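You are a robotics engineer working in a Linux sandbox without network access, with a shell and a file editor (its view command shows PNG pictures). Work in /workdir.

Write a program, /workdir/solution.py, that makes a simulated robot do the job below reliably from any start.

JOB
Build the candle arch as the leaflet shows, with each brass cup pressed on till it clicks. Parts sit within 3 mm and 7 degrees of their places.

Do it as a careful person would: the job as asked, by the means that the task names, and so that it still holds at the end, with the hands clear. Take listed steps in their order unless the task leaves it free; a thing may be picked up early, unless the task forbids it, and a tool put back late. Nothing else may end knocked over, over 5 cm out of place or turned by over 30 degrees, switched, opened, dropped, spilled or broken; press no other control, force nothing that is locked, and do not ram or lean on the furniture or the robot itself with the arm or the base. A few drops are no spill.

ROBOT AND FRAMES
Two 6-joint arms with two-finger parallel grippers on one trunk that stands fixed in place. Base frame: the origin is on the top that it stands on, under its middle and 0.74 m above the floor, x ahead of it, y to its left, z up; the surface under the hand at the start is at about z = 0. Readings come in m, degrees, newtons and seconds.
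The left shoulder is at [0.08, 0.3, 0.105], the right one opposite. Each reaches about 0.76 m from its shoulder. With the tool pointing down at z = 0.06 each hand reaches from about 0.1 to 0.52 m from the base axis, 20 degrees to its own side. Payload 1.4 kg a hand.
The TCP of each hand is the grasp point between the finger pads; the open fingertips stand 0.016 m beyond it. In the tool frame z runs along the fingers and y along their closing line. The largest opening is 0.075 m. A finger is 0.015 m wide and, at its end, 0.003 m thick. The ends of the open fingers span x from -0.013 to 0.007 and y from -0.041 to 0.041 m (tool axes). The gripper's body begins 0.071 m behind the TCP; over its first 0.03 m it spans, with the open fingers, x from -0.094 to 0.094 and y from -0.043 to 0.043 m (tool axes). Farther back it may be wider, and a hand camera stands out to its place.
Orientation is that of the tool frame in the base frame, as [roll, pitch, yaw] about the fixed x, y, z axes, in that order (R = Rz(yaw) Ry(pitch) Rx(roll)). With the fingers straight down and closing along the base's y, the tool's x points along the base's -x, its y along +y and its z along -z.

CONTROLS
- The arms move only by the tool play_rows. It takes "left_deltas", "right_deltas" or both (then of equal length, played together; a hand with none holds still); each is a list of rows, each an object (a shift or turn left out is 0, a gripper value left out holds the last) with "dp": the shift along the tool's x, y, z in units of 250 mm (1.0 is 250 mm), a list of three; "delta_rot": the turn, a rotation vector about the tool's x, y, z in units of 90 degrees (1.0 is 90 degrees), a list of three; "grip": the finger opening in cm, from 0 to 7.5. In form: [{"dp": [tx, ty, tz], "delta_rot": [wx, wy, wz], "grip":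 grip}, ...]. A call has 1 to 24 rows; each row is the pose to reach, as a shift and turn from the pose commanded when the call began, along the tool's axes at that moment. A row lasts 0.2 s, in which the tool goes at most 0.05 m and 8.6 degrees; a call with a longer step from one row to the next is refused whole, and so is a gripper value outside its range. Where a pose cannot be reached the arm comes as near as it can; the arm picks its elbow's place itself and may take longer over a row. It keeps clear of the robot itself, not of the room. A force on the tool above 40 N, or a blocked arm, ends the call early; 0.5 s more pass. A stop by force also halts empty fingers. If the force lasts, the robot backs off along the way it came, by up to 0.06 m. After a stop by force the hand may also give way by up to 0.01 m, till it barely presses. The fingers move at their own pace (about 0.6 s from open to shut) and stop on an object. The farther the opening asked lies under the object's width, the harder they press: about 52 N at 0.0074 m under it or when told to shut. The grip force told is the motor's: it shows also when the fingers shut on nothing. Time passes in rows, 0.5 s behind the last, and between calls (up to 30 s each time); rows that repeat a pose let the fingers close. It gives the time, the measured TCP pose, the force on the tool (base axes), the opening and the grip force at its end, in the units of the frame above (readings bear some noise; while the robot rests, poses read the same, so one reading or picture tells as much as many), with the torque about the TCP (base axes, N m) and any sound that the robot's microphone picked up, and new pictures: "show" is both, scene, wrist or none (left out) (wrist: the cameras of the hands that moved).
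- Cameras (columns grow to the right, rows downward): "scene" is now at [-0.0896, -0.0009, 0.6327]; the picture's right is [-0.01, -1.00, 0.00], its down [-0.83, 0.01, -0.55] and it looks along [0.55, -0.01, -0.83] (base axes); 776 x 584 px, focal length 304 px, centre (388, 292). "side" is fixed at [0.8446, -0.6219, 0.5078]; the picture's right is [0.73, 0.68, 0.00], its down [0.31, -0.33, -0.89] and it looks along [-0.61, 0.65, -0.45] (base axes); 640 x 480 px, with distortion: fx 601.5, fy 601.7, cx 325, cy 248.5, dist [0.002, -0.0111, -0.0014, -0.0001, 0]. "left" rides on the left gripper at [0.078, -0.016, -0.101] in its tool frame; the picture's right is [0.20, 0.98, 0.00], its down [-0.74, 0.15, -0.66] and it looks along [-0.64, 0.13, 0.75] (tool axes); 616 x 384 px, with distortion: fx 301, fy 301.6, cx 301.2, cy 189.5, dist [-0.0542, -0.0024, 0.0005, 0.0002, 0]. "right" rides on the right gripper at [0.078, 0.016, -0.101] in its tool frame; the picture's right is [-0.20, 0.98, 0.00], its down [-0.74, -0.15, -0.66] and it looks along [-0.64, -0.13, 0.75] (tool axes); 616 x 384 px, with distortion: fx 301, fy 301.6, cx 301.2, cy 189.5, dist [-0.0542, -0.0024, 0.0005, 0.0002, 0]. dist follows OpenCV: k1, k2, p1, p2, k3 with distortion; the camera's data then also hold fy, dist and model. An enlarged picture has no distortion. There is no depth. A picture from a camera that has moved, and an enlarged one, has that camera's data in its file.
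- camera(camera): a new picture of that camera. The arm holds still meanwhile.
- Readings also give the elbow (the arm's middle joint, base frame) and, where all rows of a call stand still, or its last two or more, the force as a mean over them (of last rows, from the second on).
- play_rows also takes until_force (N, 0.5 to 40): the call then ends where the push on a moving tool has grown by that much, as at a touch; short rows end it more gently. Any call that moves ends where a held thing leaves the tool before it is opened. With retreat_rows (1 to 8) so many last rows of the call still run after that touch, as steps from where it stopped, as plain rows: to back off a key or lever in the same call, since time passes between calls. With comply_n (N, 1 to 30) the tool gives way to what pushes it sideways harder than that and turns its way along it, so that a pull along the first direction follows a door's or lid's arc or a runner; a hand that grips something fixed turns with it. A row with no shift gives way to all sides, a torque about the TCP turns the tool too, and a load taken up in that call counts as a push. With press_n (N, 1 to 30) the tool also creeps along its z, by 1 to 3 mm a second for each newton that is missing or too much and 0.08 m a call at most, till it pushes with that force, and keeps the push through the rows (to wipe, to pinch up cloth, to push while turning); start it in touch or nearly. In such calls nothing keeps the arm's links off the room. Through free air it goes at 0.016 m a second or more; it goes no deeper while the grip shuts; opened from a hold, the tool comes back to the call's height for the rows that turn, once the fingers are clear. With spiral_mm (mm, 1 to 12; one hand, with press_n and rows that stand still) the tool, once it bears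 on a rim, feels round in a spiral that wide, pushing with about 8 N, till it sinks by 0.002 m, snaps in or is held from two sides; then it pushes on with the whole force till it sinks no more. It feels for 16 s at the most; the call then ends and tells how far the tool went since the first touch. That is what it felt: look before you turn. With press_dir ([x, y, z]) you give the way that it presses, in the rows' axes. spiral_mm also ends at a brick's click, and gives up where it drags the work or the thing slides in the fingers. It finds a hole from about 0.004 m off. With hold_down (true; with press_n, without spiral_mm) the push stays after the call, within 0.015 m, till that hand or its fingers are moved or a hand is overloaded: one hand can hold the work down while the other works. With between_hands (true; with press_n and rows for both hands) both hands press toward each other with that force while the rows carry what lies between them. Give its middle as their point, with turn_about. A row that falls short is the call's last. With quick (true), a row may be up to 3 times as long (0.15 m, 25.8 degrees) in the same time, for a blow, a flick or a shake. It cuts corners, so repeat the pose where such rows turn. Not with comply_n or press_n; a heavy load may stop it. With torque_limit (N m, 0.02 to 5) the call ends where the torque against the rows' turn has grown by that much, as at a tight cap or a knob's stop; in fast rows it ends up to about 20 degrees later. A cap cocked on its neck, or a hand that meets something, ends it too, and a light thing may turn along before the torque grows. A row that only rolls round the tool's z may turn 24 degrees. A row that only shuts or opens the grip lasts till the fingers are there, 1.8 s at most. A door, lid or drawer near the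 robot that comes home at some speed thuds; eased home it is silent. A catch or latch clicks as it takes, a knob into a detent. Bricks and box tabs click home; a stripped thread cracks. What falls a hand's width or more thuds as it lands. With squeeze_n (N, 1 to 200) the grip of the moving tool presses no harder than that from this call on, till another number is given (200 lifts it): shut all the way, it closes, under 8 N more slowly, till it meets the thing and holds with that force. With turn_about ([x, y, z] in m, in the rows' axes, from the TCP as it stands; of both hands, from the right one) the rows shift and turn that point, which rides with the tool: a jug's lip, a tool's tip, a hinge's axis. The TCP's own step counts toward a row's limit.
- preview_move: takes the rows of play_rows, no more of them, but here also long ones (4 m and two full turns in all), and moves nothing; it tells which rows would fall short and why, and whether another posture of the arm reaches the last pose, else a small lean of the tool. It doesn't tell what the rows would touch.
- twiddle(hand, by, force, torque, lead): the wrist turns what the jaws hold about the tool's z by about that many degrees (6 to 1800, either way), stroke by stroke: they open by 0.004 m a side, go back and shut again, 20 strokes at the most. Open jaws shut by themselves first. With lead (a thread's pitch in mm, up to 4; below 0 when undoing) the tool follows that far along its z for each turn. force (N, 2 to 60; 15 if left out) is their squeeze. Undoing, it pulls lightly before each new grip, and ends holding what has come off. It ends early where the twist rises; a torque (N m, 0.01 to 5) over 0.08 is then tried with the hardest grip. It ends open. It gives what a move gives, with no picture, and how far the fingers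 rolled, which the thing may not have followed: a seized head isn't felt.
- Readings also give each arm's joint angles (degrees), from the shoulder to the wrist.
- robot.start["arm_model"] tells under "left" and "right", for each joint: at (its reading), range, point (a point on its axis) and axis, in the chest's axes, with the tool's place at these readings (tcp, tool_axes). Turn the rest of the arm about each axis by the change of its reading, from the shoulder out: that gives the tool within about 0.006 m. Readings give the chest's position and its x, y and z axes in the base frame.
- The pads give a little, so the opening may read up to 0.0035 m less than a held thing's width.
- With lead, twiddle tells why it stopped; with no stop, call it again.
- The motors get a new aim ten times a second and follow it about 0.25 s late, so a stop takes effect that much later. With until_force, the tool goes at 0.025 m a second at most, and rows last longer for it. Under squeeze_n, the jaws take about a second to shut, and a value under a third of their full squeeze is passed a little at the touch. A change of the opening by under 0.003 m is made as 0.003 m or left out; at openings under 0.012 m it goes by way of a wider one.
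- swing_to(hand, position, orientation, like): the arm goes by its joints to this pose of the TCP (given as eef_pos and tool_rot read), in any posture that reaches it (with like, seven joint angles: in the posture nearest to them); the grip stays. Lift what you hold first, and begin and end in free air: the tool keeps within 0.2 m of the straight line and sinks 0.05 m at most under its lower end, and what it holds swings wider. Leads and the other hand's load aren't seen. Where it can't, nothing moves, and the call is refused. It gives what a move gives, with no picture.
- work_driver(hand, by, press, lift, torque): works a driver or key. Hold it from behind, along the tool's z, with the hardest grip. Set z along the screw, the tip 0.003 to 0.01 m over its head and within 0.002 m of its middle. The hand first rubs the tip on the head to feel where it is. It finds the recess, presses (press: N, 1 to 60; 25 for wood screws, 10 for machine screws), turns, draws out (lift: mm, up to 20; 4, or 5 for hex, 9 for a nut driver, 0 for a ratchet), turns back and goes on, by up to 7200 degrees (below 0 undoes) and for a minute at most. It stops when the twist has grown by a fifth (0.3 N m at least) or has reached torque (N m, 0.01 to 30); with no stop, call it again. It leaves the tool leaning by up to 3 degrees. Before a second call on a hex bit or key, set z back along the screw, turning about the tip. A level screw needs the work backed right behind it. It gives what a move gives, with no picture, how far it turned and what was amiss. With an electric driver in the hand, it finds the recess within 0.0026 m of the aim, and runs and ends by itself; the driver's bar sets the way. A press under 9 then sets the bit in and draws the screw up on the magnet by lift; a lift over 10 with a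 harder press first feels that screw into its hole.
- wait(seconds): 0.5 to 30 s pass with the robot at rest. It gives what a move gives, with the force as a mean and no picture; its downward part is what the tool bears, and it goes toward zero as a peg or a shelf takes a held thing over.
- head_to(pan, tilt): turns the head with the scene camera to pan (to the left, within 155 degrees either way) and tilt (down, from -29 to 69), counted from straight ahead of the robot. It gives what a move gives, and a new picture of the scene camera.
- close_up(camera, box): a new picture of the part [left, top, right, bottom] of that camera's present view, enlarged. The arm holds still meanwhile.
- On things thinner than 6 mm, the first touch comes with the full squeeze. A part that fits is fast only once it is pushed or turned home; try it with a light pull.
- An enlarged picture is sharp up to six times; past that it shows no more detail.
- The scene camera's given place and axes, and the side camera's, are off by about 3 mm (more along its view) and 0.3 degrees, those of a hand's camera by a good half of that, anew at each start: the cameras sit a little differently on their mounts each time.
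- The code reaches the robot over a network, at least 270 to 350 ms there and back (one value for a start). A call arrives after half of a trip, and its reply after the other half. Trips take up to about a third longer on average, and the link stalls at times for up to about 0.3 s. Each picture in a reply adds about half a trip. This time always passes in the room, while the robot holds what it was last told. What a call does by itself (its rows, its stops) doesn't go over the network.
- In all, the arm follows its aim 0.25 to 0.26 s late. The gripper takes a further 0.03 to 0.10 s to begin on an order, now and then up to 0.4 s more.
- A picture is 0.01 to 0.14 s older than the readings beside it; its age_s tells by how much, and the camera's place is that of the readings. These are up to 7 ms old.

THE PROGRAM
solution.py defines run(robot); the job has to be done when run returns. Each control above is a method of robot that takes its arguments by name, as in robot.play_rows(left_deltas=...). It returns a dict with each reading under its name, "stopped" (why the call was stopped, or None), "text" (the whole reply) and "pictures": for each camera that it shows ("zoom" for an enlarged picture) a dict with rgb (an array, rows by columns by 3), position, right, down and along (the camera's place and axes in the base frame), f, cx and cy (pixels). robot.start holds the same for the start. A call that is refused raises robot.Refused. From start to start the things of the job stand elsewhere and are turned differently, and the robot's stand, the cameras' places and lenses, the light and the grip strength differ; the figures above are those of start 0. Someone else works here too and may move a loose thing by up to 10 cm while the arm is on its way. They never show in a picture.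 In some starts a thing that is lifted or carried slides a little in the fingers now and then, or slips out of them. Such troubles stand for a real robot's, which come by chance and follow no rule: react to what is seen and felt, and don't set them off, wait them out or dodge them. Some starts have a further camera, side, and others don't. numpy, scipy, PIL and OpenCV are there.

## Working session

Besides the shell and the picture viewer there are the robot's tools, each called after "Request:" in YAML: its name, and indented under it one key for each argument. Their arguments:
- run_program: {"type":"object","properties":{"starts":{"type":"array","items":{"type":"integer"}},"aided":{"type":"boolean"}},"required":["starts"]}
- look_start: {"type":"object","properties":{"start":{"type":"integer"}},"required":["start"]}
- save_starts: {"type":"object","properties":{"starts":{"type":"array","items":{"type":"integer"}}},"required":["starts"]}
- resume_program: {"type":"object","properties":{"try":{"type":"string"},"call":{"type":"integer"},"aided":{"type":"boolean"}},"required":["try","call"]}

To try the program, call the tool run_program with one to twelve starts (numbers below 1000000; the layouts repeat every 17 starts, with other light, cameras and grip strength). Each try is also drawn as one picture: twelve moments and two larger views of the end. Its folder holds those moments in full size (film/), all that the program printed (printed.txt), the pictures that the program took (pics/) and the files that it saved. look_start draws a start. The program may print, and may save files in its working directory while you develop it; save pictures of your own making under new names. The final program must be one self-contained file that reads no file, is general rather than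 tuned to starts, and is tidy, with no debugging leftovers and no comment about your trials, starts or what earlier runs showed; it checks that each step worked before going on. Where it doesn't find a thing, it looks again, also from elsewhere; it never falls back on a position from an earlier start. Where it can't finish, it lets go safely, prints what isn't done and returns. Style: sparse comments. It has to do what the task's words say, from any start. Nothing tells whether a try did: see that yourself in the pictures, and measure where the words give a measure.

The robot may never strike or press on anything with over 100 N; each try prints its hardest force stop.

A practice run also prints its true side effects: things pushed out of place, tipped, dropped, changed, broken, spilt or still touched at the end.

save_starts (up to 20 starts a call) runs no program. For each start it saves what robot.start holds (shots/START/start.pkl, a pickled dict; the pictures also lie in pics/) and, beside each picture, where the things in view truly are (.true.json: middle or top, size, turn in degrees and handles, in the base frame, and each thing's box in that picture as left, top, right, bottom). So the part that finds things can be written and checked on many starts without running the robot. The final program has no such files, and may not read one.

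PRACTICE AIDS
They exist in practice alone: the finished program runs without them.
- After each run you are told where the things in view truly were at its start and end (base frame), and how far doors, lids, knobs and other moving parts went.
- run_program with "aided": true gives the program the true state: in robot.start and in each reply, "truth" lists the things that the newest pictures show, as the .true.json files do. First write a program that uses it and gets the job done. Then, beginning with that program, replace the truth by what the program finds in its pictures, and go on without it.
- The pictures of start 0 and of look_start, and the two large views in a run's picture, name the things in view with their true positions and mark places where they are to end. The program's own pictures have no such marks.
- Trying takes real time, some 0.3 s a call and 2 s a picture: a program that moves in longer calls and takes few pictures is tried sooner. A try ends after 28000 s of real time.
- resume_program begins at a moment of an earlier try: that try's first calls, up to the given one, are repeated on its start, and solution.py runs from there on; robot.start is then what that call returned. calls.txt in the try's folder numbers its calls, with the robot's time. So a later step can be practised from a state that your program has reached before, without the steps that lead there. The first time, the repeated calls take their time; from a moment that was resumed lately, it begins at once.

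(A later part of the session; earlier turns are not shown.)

```bash
cd /workdir; cat dev/src/60_world.py dev/src/70_plan.py
```

```text
# ---------------------------------------------------------------- finding things

def ring(length, width, z):
    points = block(0, 0, length, width, z)
    return points[(abs(points[:, 0]) > length / 2 - 1) | (abs(points[:, 1]) > width / 2 - 1)]


def on_leaflet(points):
    return carry(LEAFLET_LEAN @ shift(z=151) @ turn(Y, -90 * DEG), points)


TRAY_LOOKS = [('slate', 1, block(0, 0, 225, 195, 8)), ('wood', .7, ring(265, 235, 4))]
LOOKS = {FOOT: [('green', 1, block(0, 0, 290, 75, 28)), ('wood', 1, ring(345, 130, 12))],
         WOOD_TRAY: TRAY_LOOKS, CANDLE_TRAY: TRAY_LOOKS,
         LEAFLET: [('white', 1, on_leaflet(block(0, 0, 290, 413, 0))), ('white', 1, on_leaflet(ring(296, 419, 0))),
                   ('white', -1, on_leaflet(ring(320, 443, 0)))],
         BASKET: [('white', 1, ring(258, 160, 72)), ('yellow', 1, block(0, 0, 130, 70, 75)), ('white', -.5, ring(290, 192, 72)),
                  ('wood', -1, ring(258, 160, 72)), ('wood', .5, ring(290, 192, 72)), ('wood', -.5, ring(240, 145, 8))]}
ENDS = {SHORT: 9, MEDIUM: 9, TALL: 9, CANDLE: -3}
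NOWHERE = shift(-5000)
SPOTS = np.column_stack(grid(np.arange(-40, 660, 7.), np.arange(-760, 761, 7.), (10, 22, 40, 60)))
GOLD = 'brass', 'wall', 'bore', 'yellow'
ALIKE = {'brass': GOLD, 'yellow': GOLD, 'red': ('red',), 'white': ('white',)}


def locate(view, template, apart):
    """The best place on the table for a template of (colour, weight, points), away from the given things."""
    back = inverse(view.pose)

    def score(where):
        pose = shift(where[:, 0], where[:, 1]) @ turn(Z, where[:, 2])
        to_camera, total = back @ pose, 0
        for colour, weight, points in template:
            uv = view.pixels(carry(to_camera, points))
            total = total + weight * np.where(view.shows(uv), view.looks(colour, uv), .5).mean(1)
        for thing in apart:
            inside = abs(carry(inverse(thing.pose) @ pose, template[0][2])[..., :2]) < thing.shape.solids[0][1][:2]
            total = total - 3 * inside.all(-1).mean(1)
        return total
    seeds = np.column_stack(grid(np.arange(140, 660, 20), np.arange(-840, 841, 20), np.arange(-90, 90, 12) * DEG))
    (x, y, yaw), value = climb(score, seeds, (9, 9, 5 * DEG))
    return shift(x, y) @ turn(Z, yaw), value


def evidence(view, colour, known):
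    """Per pixel: 1 for the colour where no known thing explains it, -2 for another colour in plain sight."""
    drawing = Drawing(view, known)
    explained = drawing.mask(lambda thing, shown: shown in ALIKE[colour] + ('robot', 'other'))
    unsure = drawing.mask(lambda thing, shown: not thing.shape.flat) | (view.maps['white'] > .4)
    image = 3 * ramp(view.maps[colour].astype(np.float32), .1, .7) - 2
    image[unsure] = np.maximum(image[unsure], 0)
    image[cv2.dilate(explained.astype(np.uint8), np.ones((5, 5))) > 0] = 0
    u, v = np.meshgrid(*map(np.arange, view.size), sparse=True)
    x, y = (u - view.centre[0]) / view.f, (v - view.centre[1]) / view.f
    steep = -(x * view.pose[2, 0] + y * view.pose[2, 1] + view.pose[2, 2]) / np.sqrt(1 + x * x + y * y)
    return np.pad(image * ramp(steep, .35, .55), 1)


def weigh(images, points):
    """The evidence of all views for each point."""
    total = 0
    for view, image in images.items():
        u, v = np.moveaxis(np.clip(view.project(points) + 1.5, 0, view.size + 1).astype(int), -1, 0)
        total = total + image[v, u]
    return total


class World:
    """What is known of the things on the table."""

    def __init__(self, arms):
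        self.robot = [Thing(POLE, shift(40) @ turn(Y, -11.7 * DEG))] + [Thing(PLINTH, arm.home) for arm in arms]
        self.fixtures = {shape: Thing(shape, NOWHERE) for shape in LOOKS}
        self.parts = [Thing(shape, shift(x, y, TRAY_TOP), parent=self.fixtures[tray], sunk=tray.height - TRAY_TOP)
                      for tray in STOCK for shape, (x, y) in STOCK[tray]]

    @property
    def things(self):
        return list(self.fixtures.values()) + self.parts

    def obstacles(self, without=None):
        return [thing for thing in self.things + self.robot if thing is not without]

    def forget(self, part):
        self.parts = [other for other in self.parts if other is not part]

    def missing(self):
        return [shape for shape, count in KIT.items() if sum(part.shape is shape for part in self.parts) < count]

    def surplus(self, part):
        return not part.parent and sum(other.shape is part.shape for other in self.parts) > KIT[part.shape]

    def wanted(self, colour):
        """The shapes to look for in a colour. Columns are alike, so any length is tried while one is missing."""
        if colour == 'red':
            return COLUMNS if sum(part.shape in COLUMNS for part in self.parts) < len(HOLES) else ()
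        return [shape for shape in self.missing() if shape.colour == colour]

    def lost(self):
        return [thing for thing in self.fixtures.values() if thing.shape.flat and thing.base is NOWHERE]

    def floor(self, points):
        """The height of the table, tray or foot under each point."""
        height = np.zeros(points.shape[:-1])
        for thing in self.fixtures.values():
            if thing.shape.flat:
                middle, half, _ = thing.shape.solids[0]
                over = (abs(carry(inverse(thing.pose), points)[..., :2]) < half[:2]).all(-1)
                height[over] = middle[2] + half[2]
        return height

    def resting(self, shape, where):
        """Poses of a part with its middle at (x, y) and turned by (heading, tilt, spin), let down on what is below."""
        x, y, yaw, tilt, spin = where.T
        pose = shift(x, y) @ turn(Z, yaw) @ turn(X, tilt) @ turn(Z, spin) @ shift(z=-shape.height / 2)
        points = carry(pose, shape.points[::1 + len(shape.points) // 130])
        return raised(pose, (self.floor(points) - points[..., 2]).max(-1))

    def sink(self, part):
        """Notes how deep a part stands in a hole."""
        rims = [carry(thing.pose, points).mean(0) - point(part.pose) for thing in self.things
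                for colour, points in thing.shape.pieces if colour in ('hole', 'bore')]
        part.sunk = max([0] + [rim[2] for rim in rims if norm(rim[:2]) < 4 and rim[2] < 20 and lean(part.pose) < .2])

    def find_fixtures(self, scene, tiles):
        """Finds the foot, trays, leaflet and basket. What stands in them goes with them."""
        found = []
        for shape, thing in self.fixtures.items():
            if shape.flat:
                places = [locate(scene, LOOKS[shape], found)[0]]
                if shape is WOOD_TRAY:
                    places.append(locate(scene, LOOKS[shape], found + [Thing(shape, places[0])])[0])
                poses = [thing.pose] + [place @ turn(Z, angle) for place in places for angle in (0, np.pi)]
                tried = [self.try_fixture(thing, pose, tiles) for pose in poses]
                print('fixture', shape.name, np.round([t[1] for t in tried], 2))  #dbg
                pose, score = max(tried, key=lambda entry: entry[1])
            else:
                pose, score = locate(scene, LOOKS[shape], found)
                print('fixture', shape.name, round(score, 2))  #dbg
                pose = pose @ LEAFLET_LEAN if shape is LEAFLET else pose
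            thing.put(pose if score > .7 else NOWHERE, wobble(4, 0, 0, 1))
            found.append(thing)

    def try_fixture(self, thing, pose, views):
        thing.put(pose, wobble(6, 0, 0, 2))
        stock = [part for part in self.parts if part.parent is thing]
        fit = Fit(views, [thing] + stock, [thing.error], self.things).refine(6, 3, 1.5)
        marks = fit.share(thing, colour='hole') + fit.share(thing, colour='beech') + sum(map(fit.share, stock)) / 4
        return thing.pose, marks + fit.share(thing)

    def find_parts(self, views, seats):
        """Adds the missing parts that the views show, loose or in the open seats. Gives the places that want a closer look."""
        doubtful = []
        for colour in ALIKE:
            spots, refusals = np.vstack([SPOTS] + [point(seat.pose, z=seat.depth + 8) for seat in seats]), 0
            while refusals < 4 and (shapes := self.wanted(colour)):
                images = {view: evidence(view, colour, self.things) for view in views}
                weights = weigh(images, spots)
                if weights.max() < .7:
                    break
                best = spots[weights.argmax()]
                blob = spots[(weights > .5 * weights.max()) & (norm(spots - best) < 50)]
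                images = {view: images[view] for view in closest(views, best)}
                guesses = [guess for shape in shapes for guess in self.guesses(images, shape, blob)]
                guesses += [(max(guess[0] for guess in guesses), seat.shape, raised(seat.pose, height), True) for seat in seats
                            for height in (0, 6) if seat.shape in shapes and norm((point(seat.pose) - best)[:2]) < 40]
                share, part = self.best_guess(images, guesses)
                if share > .45:
                    self.parts.append(part)
                else:
                    spots, refusals = spots[norm((spots - best)[:, :2]) > 40], refusals + 1
                if share < .55 or lean(part.pose) > .15:
                    doubtful.append(part.middle)
        return doubtful

    def guesses(self, images, shape, blob):
        """Poses in which a shape best fills a blob of colour: one for each way to rest, and some leaning."""
        body = [np.vstack([points, (points + np.roll(points, 24, 0)) / 2]) for shown, points in shape.pieces if shown != 'beech']
        body = np.vstack([.93 * points + .07 * points.mean(0) for points in body])
        body = body[np.linspace(0, len(body) - 1, 71).astype(int)]
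        area = np.ptp(body, axis=0)[[0, 2]].prod() / 1000
        for low, high in [(rest, rest) for rest in shape.rests] + [(.2, .8), (.6, 1.9)]:
            def poses(where):
                x, y, yaw, tilt, spin, lift = where.T
                where = np.c_[x, y, yaw, np.clip(tilt, low, high), np.round(spin / np.pi * 2) * np.pi / 2]
                return raised(self.resting(shape, where), np.clip(lift, -6, 8) * (high > low))
            seeds = RANDOM.uniform((-15, -15, 0, low, 0, -4), (15, 15, 2 * np.pi, high, 1, 5), (700, 6))
            seeds[:, :2] += blob[RANDOM.choice(len(blob), 700), :2]
            where, value = climb(lambda where: weigh(images, carry(poses(where), body)).mean(1) * area,
                                 seeds, (5, 5, .4, .25, .2, 3), 7, 150, .7)
            yield value, shape, poses(where[None])[0], low == high

    def best_guess(self, images, guesses):
        """Fits the better guesses to the edges, both ways round, and jogs them while none fits well."""
        tried, best = [], max(guess[0] for guess in guesses)

        def attempt(shape, pose, stable):
            part = Thing(shape, pose, wobble(3, .7, 1, 6) if stable else wobble(4, 3, 10, 10))
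            self.sink(part)
            fit = Fit(list(images), [part], [part.error], self.things).refine(5, 3, 2, 1.2, 1)
            share = fit.share() * .75 + fit.share(colour='beech' if shape.colour == 'red' else None) * .25
            points = carry(part.pose, shape.points)
            buried = max(0, (self.floor(points) - points[:, 2]).max() - part.sunk - 1.5)
            tried.append(((fit.hits() - .3).sum() * (1 if stable else .85) / (1 + (buried / 3) ** 2), share, part))
            tried.sort(key=lambda entry: -entry[0])
            print('    fit', shape.name, part.middle.round(1), round(lean(part.pose) / DEG), round(heading(part.pose, Z) / DEG), round(fit.share(), 2), round(share, 2), round(buried, 1))  #dbg
        for value, shape, pose, stable in guesses:
            if value >= best - .3 * abs(best):
                attempt(shape, pose, stable)
                if lean(pose) > .3 and shape in ENDS:
                    attempt(shape, pose @ shift(z=shape.height + ENDS[shape]) @ turn(X, np.pi), stable)
        for _ in range(24):
            if not .25 < tried[0][1] < .58:
                break
            part = tried[RANDOM.integers(min(4, len(tried)))][2]
            middle = shift(z=part.shape.height / 2)
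            jog = RANDOM.normal(size=6) * np.repeat([2, 8 / part.shape.size], 3)
            attempt(part.shape, nudged(part.pose @ middle, jog) @ inverse(middle), False)
        print('   BEST', tried[0][2].shape.name, tried[0][2].middle.round(1), round(lean(tried[0][2].pose) / DEG), [(round(t[1], 2), round(t[0], 1), round(lean(t[2].pose) / DEG)) for t in tried[:4]], len(tried))  #dbg
        return tried[0][1:]


def closest(views, at, count=6):
    """The views that show a place largest and from well above."""
    showing = [view for view in views if view.shows(view.project([at]), 10)[0]]
    return sorted(showing, key=lambda view: norm(point(view.pose) - at) ** 2 / (view.pose[2, 3] - at[2]) / view.f)[:count]


def calibrate(arm, views, marks, others):
    """Finds how the arm's readings are off, from its views of known things."""
    seen = []
    for view in views:
        posture = view.parent
        posture.zero = Unknown(*np.array([1, 1, 1, 3, 2, 4]) * DEG)
        fit = Fit([view], marks, [posture.zero], others).search(14, 7, 3)
        if fit.refine(5, 3, 2, 1.2).share() > .45:
            spread = fit.doubt(view) + np.diag([1, 1, 1, 2e-5, 2e-5, 2e-5])
            seen.append((view, view.pose, np.linalg.inv(np.linalg.cholesky(spread))))
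        posture.zero = arm.zero
    fit, misses = Fit([], [], [arm.zero, arm.stand.error, arm.mount]), np.zeros(len(seen))
    for _ in range(8 if seen else 0):
        weights = [white / (1 + miss / 4) for (_, _, white), miss in zip(seen, misses)]
        slope = np.vstack([weight @ fit.basis(view) for (view, _, _), weight in zip(seen, weights)])
        miss = np.hstack([weight @ offset(view.pose, pose) for (view, pose, _), weight in zip(seen, weights)])
        fit.step(np.linalg.solve(slope.T @ slope + np.eye(len(fit.free)), slope.T @ miss - fit.value()))
        misses = [norm(white @ offset(view.pose, pose)) for view, pose, white in seen]
    print('calibrate', arm.hand, len(views), np.round(misses, 1), (arm.zero.value / DEG).round(1), arm.stand.error.value[:3].round(1))  #dbg
    return [view for (view, _, _), miss in zip(seen, misses) if miss < 7]
# ---------------------------------------------------------------- planning

LIFT, SPARE, RELAY = 42, 12, 12


class Grasps:
    """The ways to hold a shape: poses of the tool in the part's frame, each for any of the shape's spins."""

    def __init__(self, world, arms, shape):
        choice, tilt, depth = grid(range(len(shape.grips)), np.arange(-172.5, 181, 7.5) * DEG, (10, 13))
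        height, width, spin = np.array(shape.grips, float)[choice].T
        pinch = shift(z=height) @ turn(Z, spin * DEG)
        tool = pinch @ turn(Y, -tilt) @ DOWN @ shift(1, 0, -depth)
        part = [Thing(shape, np.eye(4))]
        balls = carry_balls(tool, arms[0].hand_balls(width + SPARE))
        fits = (clearance(balls, part) > 1.5) & (clearance(balls[:, 2 * len(FINGER_BALLS):], part) > 8)
        self.world, self.arms, self.shape = world, arms, shape
        self.pinch, self.tool, self.width = pinch[fits], tool[fits], width[fits]
        self.cost = (.7 * choice + 5 * (spin > 0) + .5 * (depth > 10) + (np.sin(tilt) / .6) ** 2)[fits]
        self.back = np.maximum(35, shape.height - height + 24)[fits]

    def only(self, tool, width, back):
        self.tool, self.width, self.back, self.cost = tool[None], np.array([width]), np.array([back]), np.zeros(1)

    def table(self, pose, part=None):
        """For each arm and grasp of a part at this pose: the cost, and the tool's pose at the best spin."""
        tools = pose @ self.shape.spins @ self.tool[:, None]
        costs = np.array([self.costs(arm, tools, self.world.obstacles(part)) for arm in self.arms])
        return costs.min(2) + self.cost / 2, tools[np.arange(len(tools)), costs.argmin(2)]

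    def costs(self, arm, tools, things):
        costs = np.full(tools.shape[:2], np.inf)
        g, s = np.nonzero(tools[..., 2, 2] < -.3)
        keep = arm.margin(arm.angles(tools[g, s])) > 1.5
        g, s = g[keep], s[keep]
        tool, back = tools[g, s], self.back[g]
        q = arm.angles(np.array([tool, tool @ shift(z=-back / 2), tool @ shift(z=-back), raised(tool, LIFT / 2), raised(tool, LIFT)]))
        margin = arm.margin(q).min(0)
        keep = margin > 1
        if keep.any():
            g, s, q, margin, tool = g[keep], s[keep], q[:, keep], margin[keep], tool[keep]
            room = np.minimum(arm.room(q[:3], arm.hand_balls(self.width[g] + SPARE / 2), things).min(0),
                              arm.room(q[3:], arm.hand_balls(self.width[g]), things).min(0))
            cost = 6 / margin + .6 * (q[0, :, 4] ** 2 + q[0, :, 5] ** 2 / 2) + (tool[:, 2, 1] / .3) ** 2
            cost += (np.maximum(0, abs(q[..., 2]).max(0) / DEG - 42) / 9) ** 2 + (np.maximum(0, 11 - room) / 2) ** 2
            for failed in arm.failures:
                cost += 5 * np.exp(-(offset(tool, failed) ** 2 / np.repeat([20, 20 * DEG], 3) ** 2).sum(1))
            costs[g, s] = np.where(room > -2, cost, np.inf)
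        return costs


class Planner:
    """Finds how to bring a part to a pose, if need be by putting it down and gripping anew. With no pose, any free spot will do."""

    def __init__(self, grasps, goal):
        self.grasps, self.world = grasps, grasps.world
        self.seat, self.stops, self.rests = None if goal is None else grasps.table(goal), [], list(grasps.shape.rests)
        if goal is None:
            self.widen()

    def free_spots(self):
        spots = np.column_stack(grid(np.arange(150, 480, 20.), np.arange(-440, 441, 20.), [20], [0]))
        room = clearance(spots[:, None], self.world.obstacles(), 75) - abs(spots[:, 1]) / 25
        chosen = []
        for k in np.argsort(-room):
            if room[k] > 25 and len(chosen) < 10 and all(norm(spots[k] - spot) > 70 for spot in chosen):
                chosen.append(spots[k])
        return chosen

    def widen(self):
        """Adds the places where the part could be put down in one more way."""
        shape, tilt = self.grasps.shape, self.rests.pop(0)
        yaws = np.arange(8 if tilt else 4 if len(shape.spins) == 2 else 1) * 45 * DEG
        for x, y, _, _ in self.free_spots():
            self.stops += map(self.grasps.table, self.world.resting(shape, np.array([(x, y, yaw, tilt, 0) for yaw in yaws])))

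    def onward(self):
        """For each arm and grasp: what is left to pay, and the stop to go to next, or -1 for the goal."""
        stops = np.reshape([costs for costs, _ in self.stops], (-1, 2, len(self.grasps.cost)))
        if self.seat is None:
            return stops.min(0), stops.argmin(0)
        left = direct = self.seat[0]
        for _ in range(3):
            options = np.concatenate([[direct], stops + (stops + left).min((1, 2), keepdims=True) + RELAY])
            left = options.min(0)
        return left, options.argmin(0) - 1

    def best(self, first):
        """Given the cost of starting with each (part, arm, grasp): the best of them, and where it takes the part."""
        while True:
            left, stop = self.onward()
            total = first + left
            if not self.rests or total.min() < (4 if self.stops else 1.5) * RELAY:
                break
            self.widen()
        if not np.isfinite(total.min()):
            raise Trouble(f'there is no way to bring a {self.grasps.shape.name} to its place')
        part, a, g = np.unravel_index(total.argmin(), total.shape)
        print('plan', self.grasps.shape.name, self.grasps.arms[a].hand, g, 'cost', total.min().round(1), 'relay' if stop[a, g] >= 0 else 'direct')  #dbg
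        _, tools = self.stops[stop[a, g]] if stop[a, g] >= 0 else self.seat
        return part, a, g, stop[a, g] < 0, tools[a, g] @ inverse(self.grasps.tool[g])


def hoisted(q, angle):
    """The arm drawn up about its shoulder."""
    q = q - (0, angle, 0, 0, 0, 0)
    q[3] = max(q[3], min(q[3] + angle, 80 * DEG))
    return q


def overhead(q):
    return np.array([q[0], -10 * DEG, 0, 75 * DEG, 0, 0])


def legs(*corners):
    return np.vstack([np.linspace(a, b, count) for a, b, count in zip(corners, corners[1:], (10, 36, 10))])


def travel(arm, goal, things, anyway=False):
    """Takes the arm to the joint angles over all things, slowly where it is near them. Tells whether there was a free way."""
    arm.rebase()
    balls = arm.hand_balls(arm.gap)
    if arm.load:
        balls = np.vstack([balls, carry_balls(arm.in_hand, arm.load.shape.balls)])
    ups, downs = ([hoisted(q, angle * DEG) for angle in (0, 6, 13, 22, 35)] + [overhead(q)] for q in (arm.goal, goal))
    paths = np.array([legs(arm.goal, up, down, goal) for up in ups for down in downs])
    room, tools = arm.room(paths, balls, things), arm.frames(paths)[-1]
    at, low = tools[..., :3, 3], carry(tools, balls[:, :3])[..., 2].min(-1)
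    away = [at - at[:, :1], at - at[:, -1:]]
    wanted = np.minimum(30, np.minimum(room[:, :1] + norm(away[0]) / 5, room[:, -1:] + norm(away[1]) / 5))
    height = np.minimum(125, np.minimum(low[:, :1] + norm(away[0][..., :2]), low[:, -1:] + norm(away[1][..., :2])))
    cost = (wanted - room).max(1) + (height - low).max(1) / 8 + abs(np.diff(paths, axis=1)).sum((1, 2))
    cost += 100 * (arm.margin(paths).min(1) < min(0, arm.margin(arm.goal), arm.margin(goal)) - .1)
    k = cost.argmin()
    if room[k].min() < 8: print('    travel', arm.hand, k, room[k, [0, -1]].round(), room[k].min().round(), cost[k].round(1))  #dbg
    if room[k].min() < min(3, room[k, 0], room[k, -1]) - 3 and not anyway:
        return False
    arm.play(arm.paced(paths[k], np.clip(1.1 * room[k, 1:], 12, 40)))
    return True
```

```bash
cd /workdir; sed -n 1,260p dev/src/80_job.py
```

```text
# ---------------------------------------------------------------- the job

NUDGES = (0, 0), (0, 0), (2.5, 0), (-2.5, 0), (0, 2), (0, -2)


class Seat:
    """Where a part belongs: `depth` mm deep in the foot, or in the part of the seat below."""

    def __init__(self, shape, place, depth, below):
        self.shape, self.place, self.depth, self.below = shape, place, depth, below
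        self.part, self.clicked, self.presses = None, False, 0

    @property
    def owner(self):
        return self.below.part if isinstance(self.below, Seat) else self.below

    @property
    def pose(self):
        return self.owner.pose @ self.place

    @property
    def wants_press(self):
        return self.shape is CUP and not self.clicked and self.presses < 4

    def take(self, part):
        """Takes a part for its own, if that stands in it."""
        local = inverse(self.pose) @ part.pose
        askew = len(self.shape.spins) == 2 and abs(local[1, 0]) > .15
        if part.shape is self.shape and norm(point(local)[:2]) < 3 and abs(local[2, 3]) < 2.8 and lean(local) < 6 * DEG and not askew:
            part.put(self.place, wobble(.3, .3, 1.2, 0), self.owner)
            part.sunk, self.part = self.depth * (self.shape is not CUP), part


def seats_on(foot):
    """The seats in the leaflet's order."""
    shapes = STAR, HEART, HEART, SHORT, SHORT, MEDIUM, MEDIUM, TALL
    wood = [Seat(shape, shift(x, y, FOOT_TOP - 16), 16, foot) for shape, (x, y) in zip(shapes, SLOTS + HOLES)]
    cups = [Seat(CUP, shift(z=seat.shape.height - 7), 7, seat) for seat in wood[3:]]
    return wood + cups + [Seat(CANDLE, shift(z=SAUCER_TOP), 16.5, seat) for seat in cups]


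def viewpoints(arm, target, wishes, things):
    """Joint angles for looking at the target from above all parts, near each wish of (bearing, tilt, roll)."""
    bearing, tilt, roll, distance = grid(range(-100, 101, 10), range(-20, 46, 8), range(-40, 41, 10), range(200, 420, 25))
    x, y, _ = target - point(arm.home)
    sight = point(arm.eye) + distance[:, None] * (arm.eye[:3, :3] @ unit(np.array([0, -.3, 1])))
    tool = shift(*target) @ turn(Z, np.arctan2(y, x) + bearing * DEG) @ turn(Y, -tilt * DEG) @ turn(X, roll * DEG)
    tool = tool @ DOWN @ shift(*-sight.T)
    q, balls = arm.angles(tool), arm.hand_balls(OPEN)
    free = np.flatnonzero((arm.margin(q) > 4) & (carry(tool, balls[:, :3])[..., 2].min(1) > 145))
    free = free[arm.room(q[free], balls, things) > 35] if len(free) else free
    costs = [(bearing - b) ** 2 / 400 + ((tilt - t) ** 2 + (roll - r) ** 2) / 144 + (distance - 230) ** 2 / 1600 for b, t, r in wishes]
    return [q[k] for k in dict.fromkeys(free[cost[free].argmin()] for cost in costs if len(free))]


class Job:
    def __init__(self, robot):
        self.robot = robot
        self.arms = [Arm(robot, 'left', 1), Arm(robot, 'right', -1)]
        self.world = World(self.arms)
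        self.foot = self.world.fixtures[FOOT]
        self.seats = seats_on(self.foot)
        self.head, self.scene = wobble(3.5, 5, .35, .35), None
        self.calibrated, self.attempt = False, None

    def loose(self):
        seated = [seat.part for seat in self.seats]
        return [part for part in self.world.parts if part not in seated]

    def go(self, arm, q):
        for other in self.arms:
            if other is not arm:
                self.park(other)
        return travel(arm, q, self.world.obstacles())

    def approach(self, arm, tool, near):
        """Takes the arm near a pose for its tool. If the step fails, that pose will be shunned."""
        self.attempt, q = (arm, tool), arm.angles(near)
        if arm.margin(q) < -1 or not self.go(arm, q):
            raise Trouble(f'the {arm.hand} arm finds no free way')

    def park(self, arm):
        """Takes an arm out of the way, but with a load not off the table."""
        q = overhead([80 * DEG * arm.side]) if arm.load else arm.parked
        if not self.scene:
            arm.play(arm.paced(legs(arm.goal, overhead(arm.goal), q, q)))
        elif abs(arm.read - q).max() > 12 * DEG:
            travel(arm, q, self.world.obstacles(), anyway=True)

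    # ------------------------------------------------------------ looking

    def head_view(self, picture):
        cover = self.world.robot + [limb for arm in self.arms for limb in arm.body]
        return View(picture, np.eye(4), Unknown(0, 0, 3, .08 * DEG, .08 * DEG, 0), Body(camera_pose(picture), self.head), cover)

    def zoom(self, at, half):
        """The head camera's view around a place, enlarged."""
        half = half * self.scene.size / self.scene.size[0]
        middle = np.clip(self.scene.project([at])[0], half, self.scene.size - half)
        box = np.r_[middle - half, middle + half].astype(int).tolist()
        return self.head_view(self.robot.close_up(camera='scene', box=box)['pictures']['zoom'])

    def scan(self):
        """Finds the fixtures with the head camera, if need be from other angles. Gives enlarged views of the table."""
        for arm in self.arms:
            self.park(arm)
        tiles = []
        for pan, tilt in (0, 57), (25, 52), (-25, 52), (0, 62):
            self.scene = self.head_view(self.robot.head_to(pan=pan, tilt=tilt)['pictures']['scene'])
            tiles += [self.zoom((270, y, 20), .38 * self.scene.f) for y in (400, 0, -400)]
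            self.world.find_fixtures(self.scene, tiles)
            if not pan and not self.world.lost():
                return tiles
        if self.foot in self.world.lost():
            raise Trouble('the foot cannot be found')
        return tiles

    def hand_views(self, arm, target, wishes):
        arm.opening = OPEN
        return [arm.look() for q in viewpoints(arm, target, wishes, self.world.obstacles()) if self.go(arm, q)]

    def views_of(self, at, wishes):
        return self.hand_views(self.arms[int(at[1] < 0)], at, wishes)

    def survey(self):
        """Finds all things and how each arm's readings are off."""
        world, views = self.world, self.scan()
        marks = [thing for thing in world.fixtures.values() if thing.shape.flat and thing not in world.lost()]
        unknowns, fingers = [self.head] + [thing.error for thing in marks], []
        Fit(views, marks + world.parts, unknowns, world.things).refine(2, 1)
        for arm in self.arms:
            tray = min(marks[1:] or marks, key=lambda thing: norm(thing.middle - point(arm.home)))
            side = arm.side
            seen = self.hand_views(arm, tray.middle, [(70 * side, 5, 0), (0, 0, 0), (-70 * side, 5, 0)])
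            seen += self.hand_views(arm, self.foot.middle, [(-70 * side, 5, -20), (0, 30, 0), (20, 0, 25), (75 * side, 5, 0)])
            seen = calibrate(arm, seen, marks + world.parts, world.things)
            if len(seen) < 3:
                raise Trouble(f'the {arm.hand} camera does not show what is expected')
            views += seen
            unknowns += [unknown for view in seen for unknown in view.unknowns]
            fingers += [finger for view in seen for finger in view.cover[:2]]
        fit = Fit(views, marks + world.parts + fingers, unknowns, world.things).refine(3, 2, 1.2, .8)
        print('stock', np.round([fit.share(part) for part in world.parts], 2))  #dbg
        world.parts = [part for part in world.parts if not fit.denies(part) and part.parent in marks]
        self.calibrated = True
        self.search(views, sure=True)

    def review(self):
        """Checks that all things are where they are thought to be, and finds those that are not."""
        world, views = self.world, self.scan()

        def denied(part):
            fit = Fit(closest(views, part.middle), [part], [part.error], world.things).refine(2.5, 1.5)
            print('review', part.shape.name, part.middle.round(), [(round(fit.share(part, view), 2), len(fit.hits(part, view))) for view in fit.views])  #dbg
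            return fit.denies(part)
        for part in list(world.parts):
            if not part.parent:
                part.expect(wobble(1.5, 0, 0, 2))
            if part.parent in world.lost():
                world.forget(part)
            elif denied(part):
                views += self.placed(self.views_of(part.middle, [(0, 0, 0)]))
                if denied(part):
                    world.forget(part)
        for seat in self.seats:
            if seat.part not in world.parts or seat.owner is None:
                world.forget(seat.part)
                seat.part = None
        self.search(views, sure=False)

    def placed(self, views):
        """Corrects the poses of hand views by the fixtures in them."""
        marks = [thing for thing in self.world.fixtures.values() if thing.shape.flat]
        for view in views:
            Fit([view], marks, [view.parent.error], self.world.things).refine(4, 2, 1)
        return views

    def search(self, views, sure):
        """Finds the missing parts, looking closer at doubtful ones, and all over the table if need be."""
        world, sweep = self.world, [np.array([x, y, 15.]) for y in (-480, -240, 0, 240, 480) for x in (150, 420)]
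        known, looked, views = list(world.parts), [], views + [self.scene]
        for _ in range(5):
            doubtful = self.find(views)
            doubtful += [part.middle for part in self.loose() if part not in known and not sure or world.surplus(part)]
            targets = [at for k, at in enumerate(doubtful) if all(norm(at - other) > 30 for other in looked + doubtful[:k])]
            wishes = [(-45, 0, 0), (45, 0, 0)]
            if not targets and world.missing():
                targets, sweep, wishes = sweep, [], [(0, 0, 0)]
            print('search: missing', [shape.name for shape in world.missing()], 'looks at', np.round(targets).tolist())  #dbg
            if not targets:
                return
            for at in sorted(targets, key=lambda at: at[1]):
                views += self.placed(self.views_of(at, wishes))
            looked += targets if len(wishes) > 1 else []
            for part in self.loose():
                if world.surplus(part) or part not in known and any(norm(part.middle - at) < 30 for at in targets):
                    world.forget(part)
        self.find(views)

    def find(self, views):
        """Adds the missing parts that the views show, to their seats if they stand in them. Gives the doubtful places."""
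        def empty():
            return [seat for seat in self.seats if seat.owner and not seat.part]
        seats = empty()
        doubtful = self.world.find_parts(views, seats)
        for seat in seats:
            for part in self.loose():
                seat.take(part)
        return doubtful if empty() == seats else self.find(views)

    def align(self, arm, at, part=None, errors=()):
        """Fits a part and what stands around a place to a view from the hand and one from the head.

        The part is sought with the first of the errors; with the second only if that fits clearly better.
        """
        world, views = self.world, [arm.look(), self.zoom(at, 72)]
        things = [thing for thing in world.things if thing is not part and thing.shape.colour != 'other'
                  and norm(thing.middle - at) < 100 + thing.shape.size]
        for thing in things:
            if not thing.parent:
                thing.expect(wobble(1.5, 0, 0, .4))
        unknowns = [arm.posture.error, views[1].error] + [unknown for thing in things for unknown in thing.unknowns]
        Fit(views, things, unknowns, world.things + [part] * bool(part)).refine(4, 2.5)
        if part:
            body, (near, far) = arm.hold if part is arm.load else part, errors
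            body.expect(near)
            close = Fit(views, [part], [near], world.things).refine(4, 2.5, 1.5, 1).share()
            body.error = far
            wide = Fit(views, [part], [far], world.things).search(5, 2.5).refine(3, 2, 1.5, 1).share()
            print('  near', round(close, 2), (near.value / (1, 1, 1, DEG, DEG, DEG)).round(1), 'far', round(wide, 2), (far.value / (1, 1, 1, DEG, DEG, DEG)).round(1))  #dbg
            if wide < close + .05:
                body.error = near
            things, unknowns = things + [part], unknowns + [body.error]
        fit = Fit(views, things, unknowns, world.things).refine(1.5, 1, .7)
        if hasattr(self.robot, 'snap'): self.robot.snap(self, arm, fit, part)  #dbg
        return fit

    def check_hold(self, arm, at):
        """Sees how the held part sits in the fingers, also after it has slid."""
        spin = .8 * DEG * (len(arm.load.shape.spins) == 2)
        return self.align(arm, at, arm.load, (Unknown(2, .6, 2.5, .8 * DEG, 3 * DEG, spin), Unknown(3.5, .6, 7, .8 * DEG, 10 * DEG, spin)))

    # ------------------------------------------------------------ handling

    def seize(self, arm, part, tool, width, back):
        """Shuts the fingers on a part. Gives the tool's pose for that, as the last look has it."""
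        name, grasp, arm.width, arm.back = part.shape.name, inverse(part.pose) @ tool, width, back
        spares = np.linspace(SPARE / 2, SPARE, 4)
        q = arm.angles(tool @ shift(z=[[0], [-back / 2]]))
        room = arm.room(np.repeat(q, 4, 1), arm.hand_balls(width + spares), self.world.obstacles(part)).min(0)
        arm.opening = width + spares[(np.minimum(room, spares / 2) + spares / 100).argmax()]
        self.approach(arm, tool, tool @ shift(z=-back))
        before = part.middle  #dbg
        if part in self.loose():
            spin = len(part.shape.spins) == 2 or lean(part.pose) > .15
            fit = self.align(arm, part.middle, part, (wobble(1.5, .5, 1, 3 * spin), wobble(6, 1, 3, 12 * spin)))
        else:
            fit = self.align(arm, part.middle)
        print('seize', name, part.middle.round(1), 'moved', (part.middle - before).round(1), 'share', [round(fit.share(part, view), 2) for view in fit.views], 'q', (arm.read / DEG).round(), 'open', arm.opening - width)  #dbg
        if fit.denies(part):
```

```bash
cd /workdir; sed -n 260,500p dev/src/80_job.py; cat dev/wrapper.py dev/rec2.py dev/replay.py dev/ed.py
```

```text
        if fit.denies(part):
            self.world.forget(part)
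            raise Trouble(f'the {name} is not where it was')
        tool = part.pose @ grasp
        arm.settle(tool @ shift(z=-back), 1.5)
        if arm.glide(tool @ shift(z=-6), 5, until_force=16) and norm(offset(arm.tool, tool)[:3]) > 11:
            raise Trouble(f'the fingers met something on the way to the {name}')
        arm.settle(tool, 1.2)
        reached = arm.tool
        arm.grip(0)
        print('  gap', round(arm.gap, 1), 'miss', point(inverse(reached) @ tool).round(1), 'force', arm.force)  #dbg
        if abs(arm.gap + 1.6 - width) > 2.5:
            self.world.forget(part)
            raise Trouble(f'the fingers missed the {name}')
        return point(inverse(reached) @ tool)

    def pick(self, arm, part, grasps, g, tool):
        x, _, z = self.seize(arm, part, tool, grasps.width[g], grasps.back[g])
        self.world.forget(part)
        pinch = Body(shift(x, 0, z) @ inverse(grasps.tool[g]) @ grasps.pinch[g], parent=arm.posture)
        arm.hold = Body(np.eye(4), parent=pinch)
        arm.load = Thing(part.shape, inverse(grasps.pinch[g]), parent=arm.hold)
        arm.rise(LIFT)

    def let_go(self, arm):
        """Opens the fingers and draws them back."""
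        arm.load = None
        arm.grip(arm.width + 4)
        arm.grip(arm.width + SPARE)
        arm.rebase()
        away = arm.tool @ shift(z=-arm.back)
        if arm.margin(arm.angles(away)) > -1:
            arm.glide(away)
        else:
            arm.rise(LIFT)

    def leave(self, arm, pose, sunk=0):
        """Lets go of the held part, and sees how it has come to rest near that pose."""
        part = Thing(arm.load.shape, pose, sunk=sunk)
        self.world.parts.append(part)
        self.let_go(arm)
        spin = len(part.shape.spins) == 2 or lean(pose) > .15
        fit = self.align(arm, part.middle, part, (wobble(1, 1.5, 2, 2 * spin), wobble(3, 4, 6, 8 * spin)))
        print('  left', [round(fit.share(part, view), 2) for view in fit.views], round(fit.share(part, colour='beech'), 2), (part.error.value / (1, 1, 1, DEG, DEG, DEG)).round(1), 'foot', self.foot.error.value[:2].round(1))  #dbg
        if fit.denies(part):
            self.world.forget(part)
            raise Trouble(f'the {part.shape.name} did not stay where it was put')
        if part.shape in COLUMNS and sunk:
            def support(shape):
                column = Thing(shape, part.pose, sunk=sunk)
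                others = [thing for thing in self.world.things if thing is not part]
                return (Fit(fit.views, [column], [], others).refine(1).hits() - .3).sum() + 8 * (shape is part.shape)
            print('  lengths', [round(support(shape)) for shape in COLUMNS])  #dbg
            part.shape = max(COLUMNS, key=support)
        return part

    def insert(self, arm, seat, spin):
        name = seat.shape.name

        def over(height, ahead=0, aside=0):
            sight = turn(Z, heading(inverse(seat.pose) @ arm.tool @ arm.eye, Z))
            return seat.pose @ shift(*point(sight, ahead, aside, height)) @ spin @ inverse(arm.in_hand)

        def height():
            return point(inverse(seat.pose) @ arm.tool @ arm.in_hand)[2]

        def aim():
            fit = self.check_hold(arm, point(seat.pose, z=seat.depth + 20))
            print('aim', name, 'share', [[round(fit.share(t, view), 2) for view in fit.views] for t in (arm.load, seat.owner, self.foot)], 'hold', (arm.hold.error.value / (1, 1, 1, DEG, DEG, DEG)).round(1), 'foot', self.foot.error.value[:2].round(1), 'at', point(inverse(seat.pose) @ arm.tool @ arm.in_hand).round(1), 'q', (arm.read / DEG).round())  #dbg
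            for thing in (seat.owner, arm.load):
                if fit.denies(thing):
                    raise Trouble(f'the {thing.shape.name} is not where it was')
            q = arm.angles(np.array([over(0), over(seat.depth)]))
            if arm.margin(q).min() < -.5 or arm.room(q, arm.hand_balls(arm.width), self.world.obstacles()).min() < -3:
                raise Trouble(f'the {name} sits badly in the fingers')

        def goes_in():
            arm.rebase()
            arm.glide(raised(arm.tool, seat.depth - 7 - height()), 1.5, until_force=5)
            print('  entered', point(inverse(seat.pose) @ arm.tool @ arm.in_hand).round(1), arm.force)  #dbg
            if height() > seat.depth - 4:
                return False
            for force in (7, 10):
                if height() > 1.5:
                    arm.glide(raised(arm.frames(arm.goal)[-1], -height() - 4), 2.5, until_force=force)
                    print('  down', point(inverse(seat.pose) @ arm.tool @ arm.in_hand).round(1), arm.force)  #dbg
            return height() < 6
        self.approach(arm, over(0), over(LIFT))
        aim()
        for nudge in NUDGES:
            arm.settle(over(seat.depth + 9), 1.2)
            aim()
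            # A cup is let slide onto its peg; the other parts are led into their holes.
            arm.settle(over(seat.depth + (1.5 if seat.shape is CUP else 3.5), *nudge), .7)
            print('  above', point(inverse(seat.pose) @ arm.tool @ arm.in_hand).round(1), arm.force)  #dbg
            if seat.shape is CUP or goes_in():
                break
            arm.rise(seat.depth + 9 - height())
        else:
            raise Trouble(f'the {name} does not go in')
        seat.clicked, seat.presses, arm.clicked = False, 0, False
        part = self.leave(arm, seat.pose @ spin, seat.depth * (seat.shape is not CUP))
        seat.take(part)
        if not seat.part:
            self.world.forget(part)
            raise Trouble(f'the {name} does not sit right')
        seat.clicked = arm.clicked

    def fasten(self, seat):
        """Grips a cup on its peg, with the fingertips just over its saucer, and presses until it clicks."""
        grasps = Grasps(self.world, self.arms, CUP)
        costs, tools = grasps.table(seat.part.pose, seat.part)
        costs[:, grasps.pinch[:, 2, 3] < SAUCER_TOP] = np.inf
        a, g = np.unravel_index(costs.argmin(), costs.shape)
        if not np.isfinite(costs[a, g]):
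            raise Trouble('a cup is out of reach')
        arm, tips = self.arms[a], carry(grasps.tool[g], FINGER_ENDS)[:, 2].min()
        arm.clicked = False
        try:
            self.seize(arm, seat.part, raised(tools[a, g], SAUCER_TOP + 3.2 - tips), grasps.width[g], grasps.back[g])
            start = arm.tool
            for force in range(12, 61, 6):
                if arm.clicked or abs(arm.force[2]) > 33 + 4 * seat.presses or norm(offset(start, arm.tool)[:2]) > 6:
                    break
                arm.press(force, point(seat.pose))
                print('  press', force, offset(start, arm.tool)[:3].round(1), arm.force)  #dbg
            arm.press(0, point(seat.pose))
            self.let_go(arm)
        finally:
            seat.clicked, seat.presses = arm.clicked, seat.presses + 1
        if seat.wants_press:
            raise Trouble('a cup did not click')

    def put_down(self, arm, pose):
        tool = pose @ inverse(arm.in_hand)
        height = next((height for height in (100, 70) if arm.margin(arm.angles(raised(tool, height))) > 1), LIFT)
        self.approach(arm, tool, raised(tool, height))
        seen = not self.check_hold(arm, point(raised(pose, height), z=20)).denies(arm.load)
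        tool = pose @ inverse(arm.in_hand)
        if arm.margin(arm.angles(tool)) < -1:
            raise Trouble(f'the {arm.load.shape.name} sits badly in the fingers')
        if not arm.glide(raised(tool, 10 if seen else LIFT), 5, until_force=14):
            arm.glide(raised(tool, -6), 1.5, until_force=4)
        print('put down', (offset(pose, arm.tool @ arm.in_hand) / (1, 1, 1, DEG, DEG, DEG)).round(1), point(pose).round(), round(lean(pose) / DEG), arm.force)  #dbg
        return self.leave(arm, pose)

    def move(self, parts, seat=None):
        """Brings the handiest of the parts into the seat, or else to a free spot."""
        grasps = Grasps(self.world, self.arms, parts[0].shape)
        goal = seat and seat.pose
        planner = Planner(grasps, goal)
        for _ in range(4):
            costs, tools = zip(*(grasps.table(part.pose, part) for part in parts))
            k, a, g, direct, pose = planner.best(np.array(costs))
            self.pick(self.arms[a], parts[k], grasps, g, tools[k][a, g])
            if direct:
                return self.insert(self.arms[a], seat, inverse(goal) @ pose)
            parts = [self.put_down(self.arms[a], pose)]
            if not seat:
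                return
        raise Trouble(f'the {seat.shape.name} cannot be gripped as its seat needs')

    def free_hands(self):
        """Lifts the hands clear, and puts down what they still hold."""
        reading = self.robot.wait(seconds=1.5)
        for arm in self.arms:
            arm.reading = reading
            arm.rebase()
            if arm.load and arm.gap < arm.width - 6:
                arm.load = None
            if not arm.load and not arm.opening:
                arm.grip(arm.gap + SPARE)
            if self.scene and arm.tool[2, 3] < 220 and abs(arm.read[0]) < 120 * DEG:
                arm.rise(LIFT)
        for a, arm in enumerate(self.arms):
            if arm.load:
                self.scan()
                grasps = Grasps(self.world, self.arms, arm.load.shape)
                grasps.only(inverse(arm.in_hand), arm.width, arm.back)
                first = np.where(np.arange(2) == a, 0, np.inf)[None, :, None]
                self.put_down(arm, Planner(grasps, None).best(first)[-1])

    def assemble(self):
        for seat in self.seats:
            if not seat.part:
                for part in self.loose():
                    if (abs(point(inverse(self.foot.pose), *part.middle)[:2]) < FOOT.solids[0][1][:2]).all():
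                        self.move([part], seat if part.shape is seat.shape and not seat.part else None)
            if not seat.part:
                parts = [part for part in self.loose() if part.shape is seat.shape]
                if not parts:
                    raise Trouble(f'a {seat.shape.name} cannot be found')
                self.move(parts, seat)
            if seat.wants_press:
                self.fasten(seat)

    def left_to_do(self):
        return [f'{"pressing" if seat.part else "placing"} a {seat.shape.name}' for seat in self.seats
                if not seat.part or seat.shape is CUP and not seat.clicked]

    def build(self):
        """Works on, with a fresh look after each trouble, until the arch is seen complete or nothing gets any further."""
        least, setbacks = len(self.seats), 0
        while setbacks < 8:
            try:
                self.free_hands()
                self.review() if self.calibrated else self.survey()
                if all(seat.part and not seat.wants_press for seat in self.seats):
                    return
                self.assemble()
            except Trouble as trouble:
                print(f'Trying again, since {trouble}.')
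                if self.attempt:
                    self.attempt[0].failures.append(self.attempt[1])
            left, self.attempt = len(self.left_to_do()), None
            least, setbacks = min(least, left), 0 if left < least else setbacks + 1

    def finish(self):
        """Leaves both hands empty and out of the way."""
        with suppress(Trouble):
            self.free_hands()
        for arm in self.arms:
            if arm.load:
                with suppress(Trouble):
                    arm.rebase()
                    arm.glide(raised(arm.tool, -carry(arm.tool @ arm.in_hand, arm.load.shape.points)[:, 2].min()), 5, until_force=6)
            with suppress(Trouble):
                if arm.load:
                    self.let_go(arm)
                self.park(arm)


def run(robot):
    job = Job(robot)
    job.build()
    job.finish()
    print('Not done: ' + ', '.join(job.left_to_do()) if job.left_to_do() else 'The candle arch is built.')
import sys,traceback
sys.path.insert(0,'/workdir/dev')
import arch,rec2
def run(robot):
    dev=rec2.start(robot)
    try: arch.run(dev)
    except Exception:
        t=traceback.format_exc();open('crash.txt','w').write(t);print('CRASH',dev.n,*[l for l in t.splitlines() if '^^' not in l][-3:],sep='\n')
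# dev robot: records calls, dumps the job's state before each align, draws overlays, compares with the truth
import pickle,os,cv2,numpy as np,builtins
from rec import Rec
import tools as T,arch as A
from arch import *
A.View.__getstate__=lambda s:{k:v for k,v in s.__dict__.items() if k not in('rgb','light','maps')}
class Dev(Rec):
    k=0;truth=[]
    def __reduce__(s): return (int,())
    def __getattr__(s,n):
        if n.startswith('__'): raise AttributeError
        f=Rec.__getattr__(s,n)
        def call(**kw):
            r=f(**kw)
            if r.get('truth'): s.truth=(r['truth']+s.truth)[:len(r['truth'])+(len(s.last) if n=='close_up' and s.was=='camera' else 0)];s.last=r['truth']
            s.was=n
            return r
        return call
    def dump(s,tag,*x):
        os.makedirs('st',exist_ok=True)
        for a in x[0].arms: a.reading={k:v for k,v in a.reading.items() if k!='pictures'}
        pickle.dump(x,open(f'st/{s.n:04d}_{tag}.pkl','wb'))
    def snap(s,job,arm,fit,part):
        a,b=T.overlay(fit.views[0],fit.scene,1.5),T.overlay(fit.views[1],fit.scene,1)
        cv2.imwrite(f'fit_c{s.n}.jpg',np.hstack([a,b[:576]]),[cv2.IMWRITE_JPEG_QUALITY,88])
        A.print(f'    [fit c{s.n}]',compare(job,arm,part,s.truth))
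def compare(job,arm,part,truth):
    F=[t for t in truth if 'foot' in t['name']]
    if part is None or not F: return ''
    H=44 if part.shape is CANDLE else part.shape.height/2;c=point(part.pose,z=H)+np.array(F[0]['centre'])*1000-point(job.foot.pose,z=14)
    C=[t for t in truth if T.NAMES[t['name']] is part.shape and norm(np.array(t['centre'])*1000-c)<25]
    if not C: return ''
    t=min(C,key=lambda t:norm(np.array(t['centre'])*1000-c))
    return f"true-est {((np.array(t['centre'])*1000-c)@turn(Z,heading(arm.tool,Y)-np.pi/2)[:3,:3]).round(1)} tilt {t['tilt']} est {round(lean(part.pose)/DEG)}"
def start(robot):
    np.set_printoptions(suppress=True,linewidth=200,legacy='1.25')
    dev=Dev(robot);f=open('dbg.txt','w',buffering=1)
    def log(*a):
        builtins.print(f'c{dev.n}',*a,file=f)
        if str(a[0]).startswith(('Trying','Not done','The candle')): builtins.print(f'c{dev.n}',*a)
    A.print=log
    for name in('align','review','survey'):
        def wrap(g,name=name):
            def h(s,*a):
                dev.dump(name,s,*a);return g(s,*a)
            return h
        setattr(A.Job,name,wrap(getattr(A.Job,name)))
    return dev
# state(run,n): the job as dumped before call n+1, with a robot that replays the logged replies from there on
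from tools import *
import pickle,rec,rec2
LOGS={}
class Replay:
    class Refused(Exception): pass
    def __init__(s,L,n): s.L,s.n=L,n
    def __getattr__(s,name):
        if name=='snap' or name.startswith('__'): raise AttributeError
        def call(**kw):
            s.n+=1;n,k,r,t=s.L[s.n];assert n==name,(n,name,s.n);r=rec.unpack(r);s.truth=r.get('truth');return r
        return call
def state(run,n,tag='align'):
    run=f'/workdir/runs/{run}'
    if run not in LOGS: LOGS[run]=load(run,raw=True)
    job,*args=pickle.load(open(f'{run}/st/{n:04d}_{tag}.pkl','rb'))
    job.robot=Replay(LOGS[run],n)
    for a in job.arms: a.robot=job.robot
    return job,args
def dumps(run,tag='align'):
    return sorted(int(f.split('/')[-1][:4]) for f in glob.glob(f'/workdir/runs/{run}/st/*_{tag}.pkl'))
def sub(f,a,b):
    import glob
    p=glob.glob(f'/workdir/dev/src/{f}*')[0];s=open(p).read();assert s.count(a)==1,(f,s.count(a),a);open(p,'w').write(s.replace(a,b))
def between(f,a,b,new):
    import glob
    p=glob.glob(f'/workdir/dev/src/{f}*')[0];s=open(p).read();assert s.count(a)==1,(f,s.count(a),a);i=s.index(a);j=s.index(b,i+1) if b else len(s);open(p,'w').write(s[:i]+new+s[j:])
```

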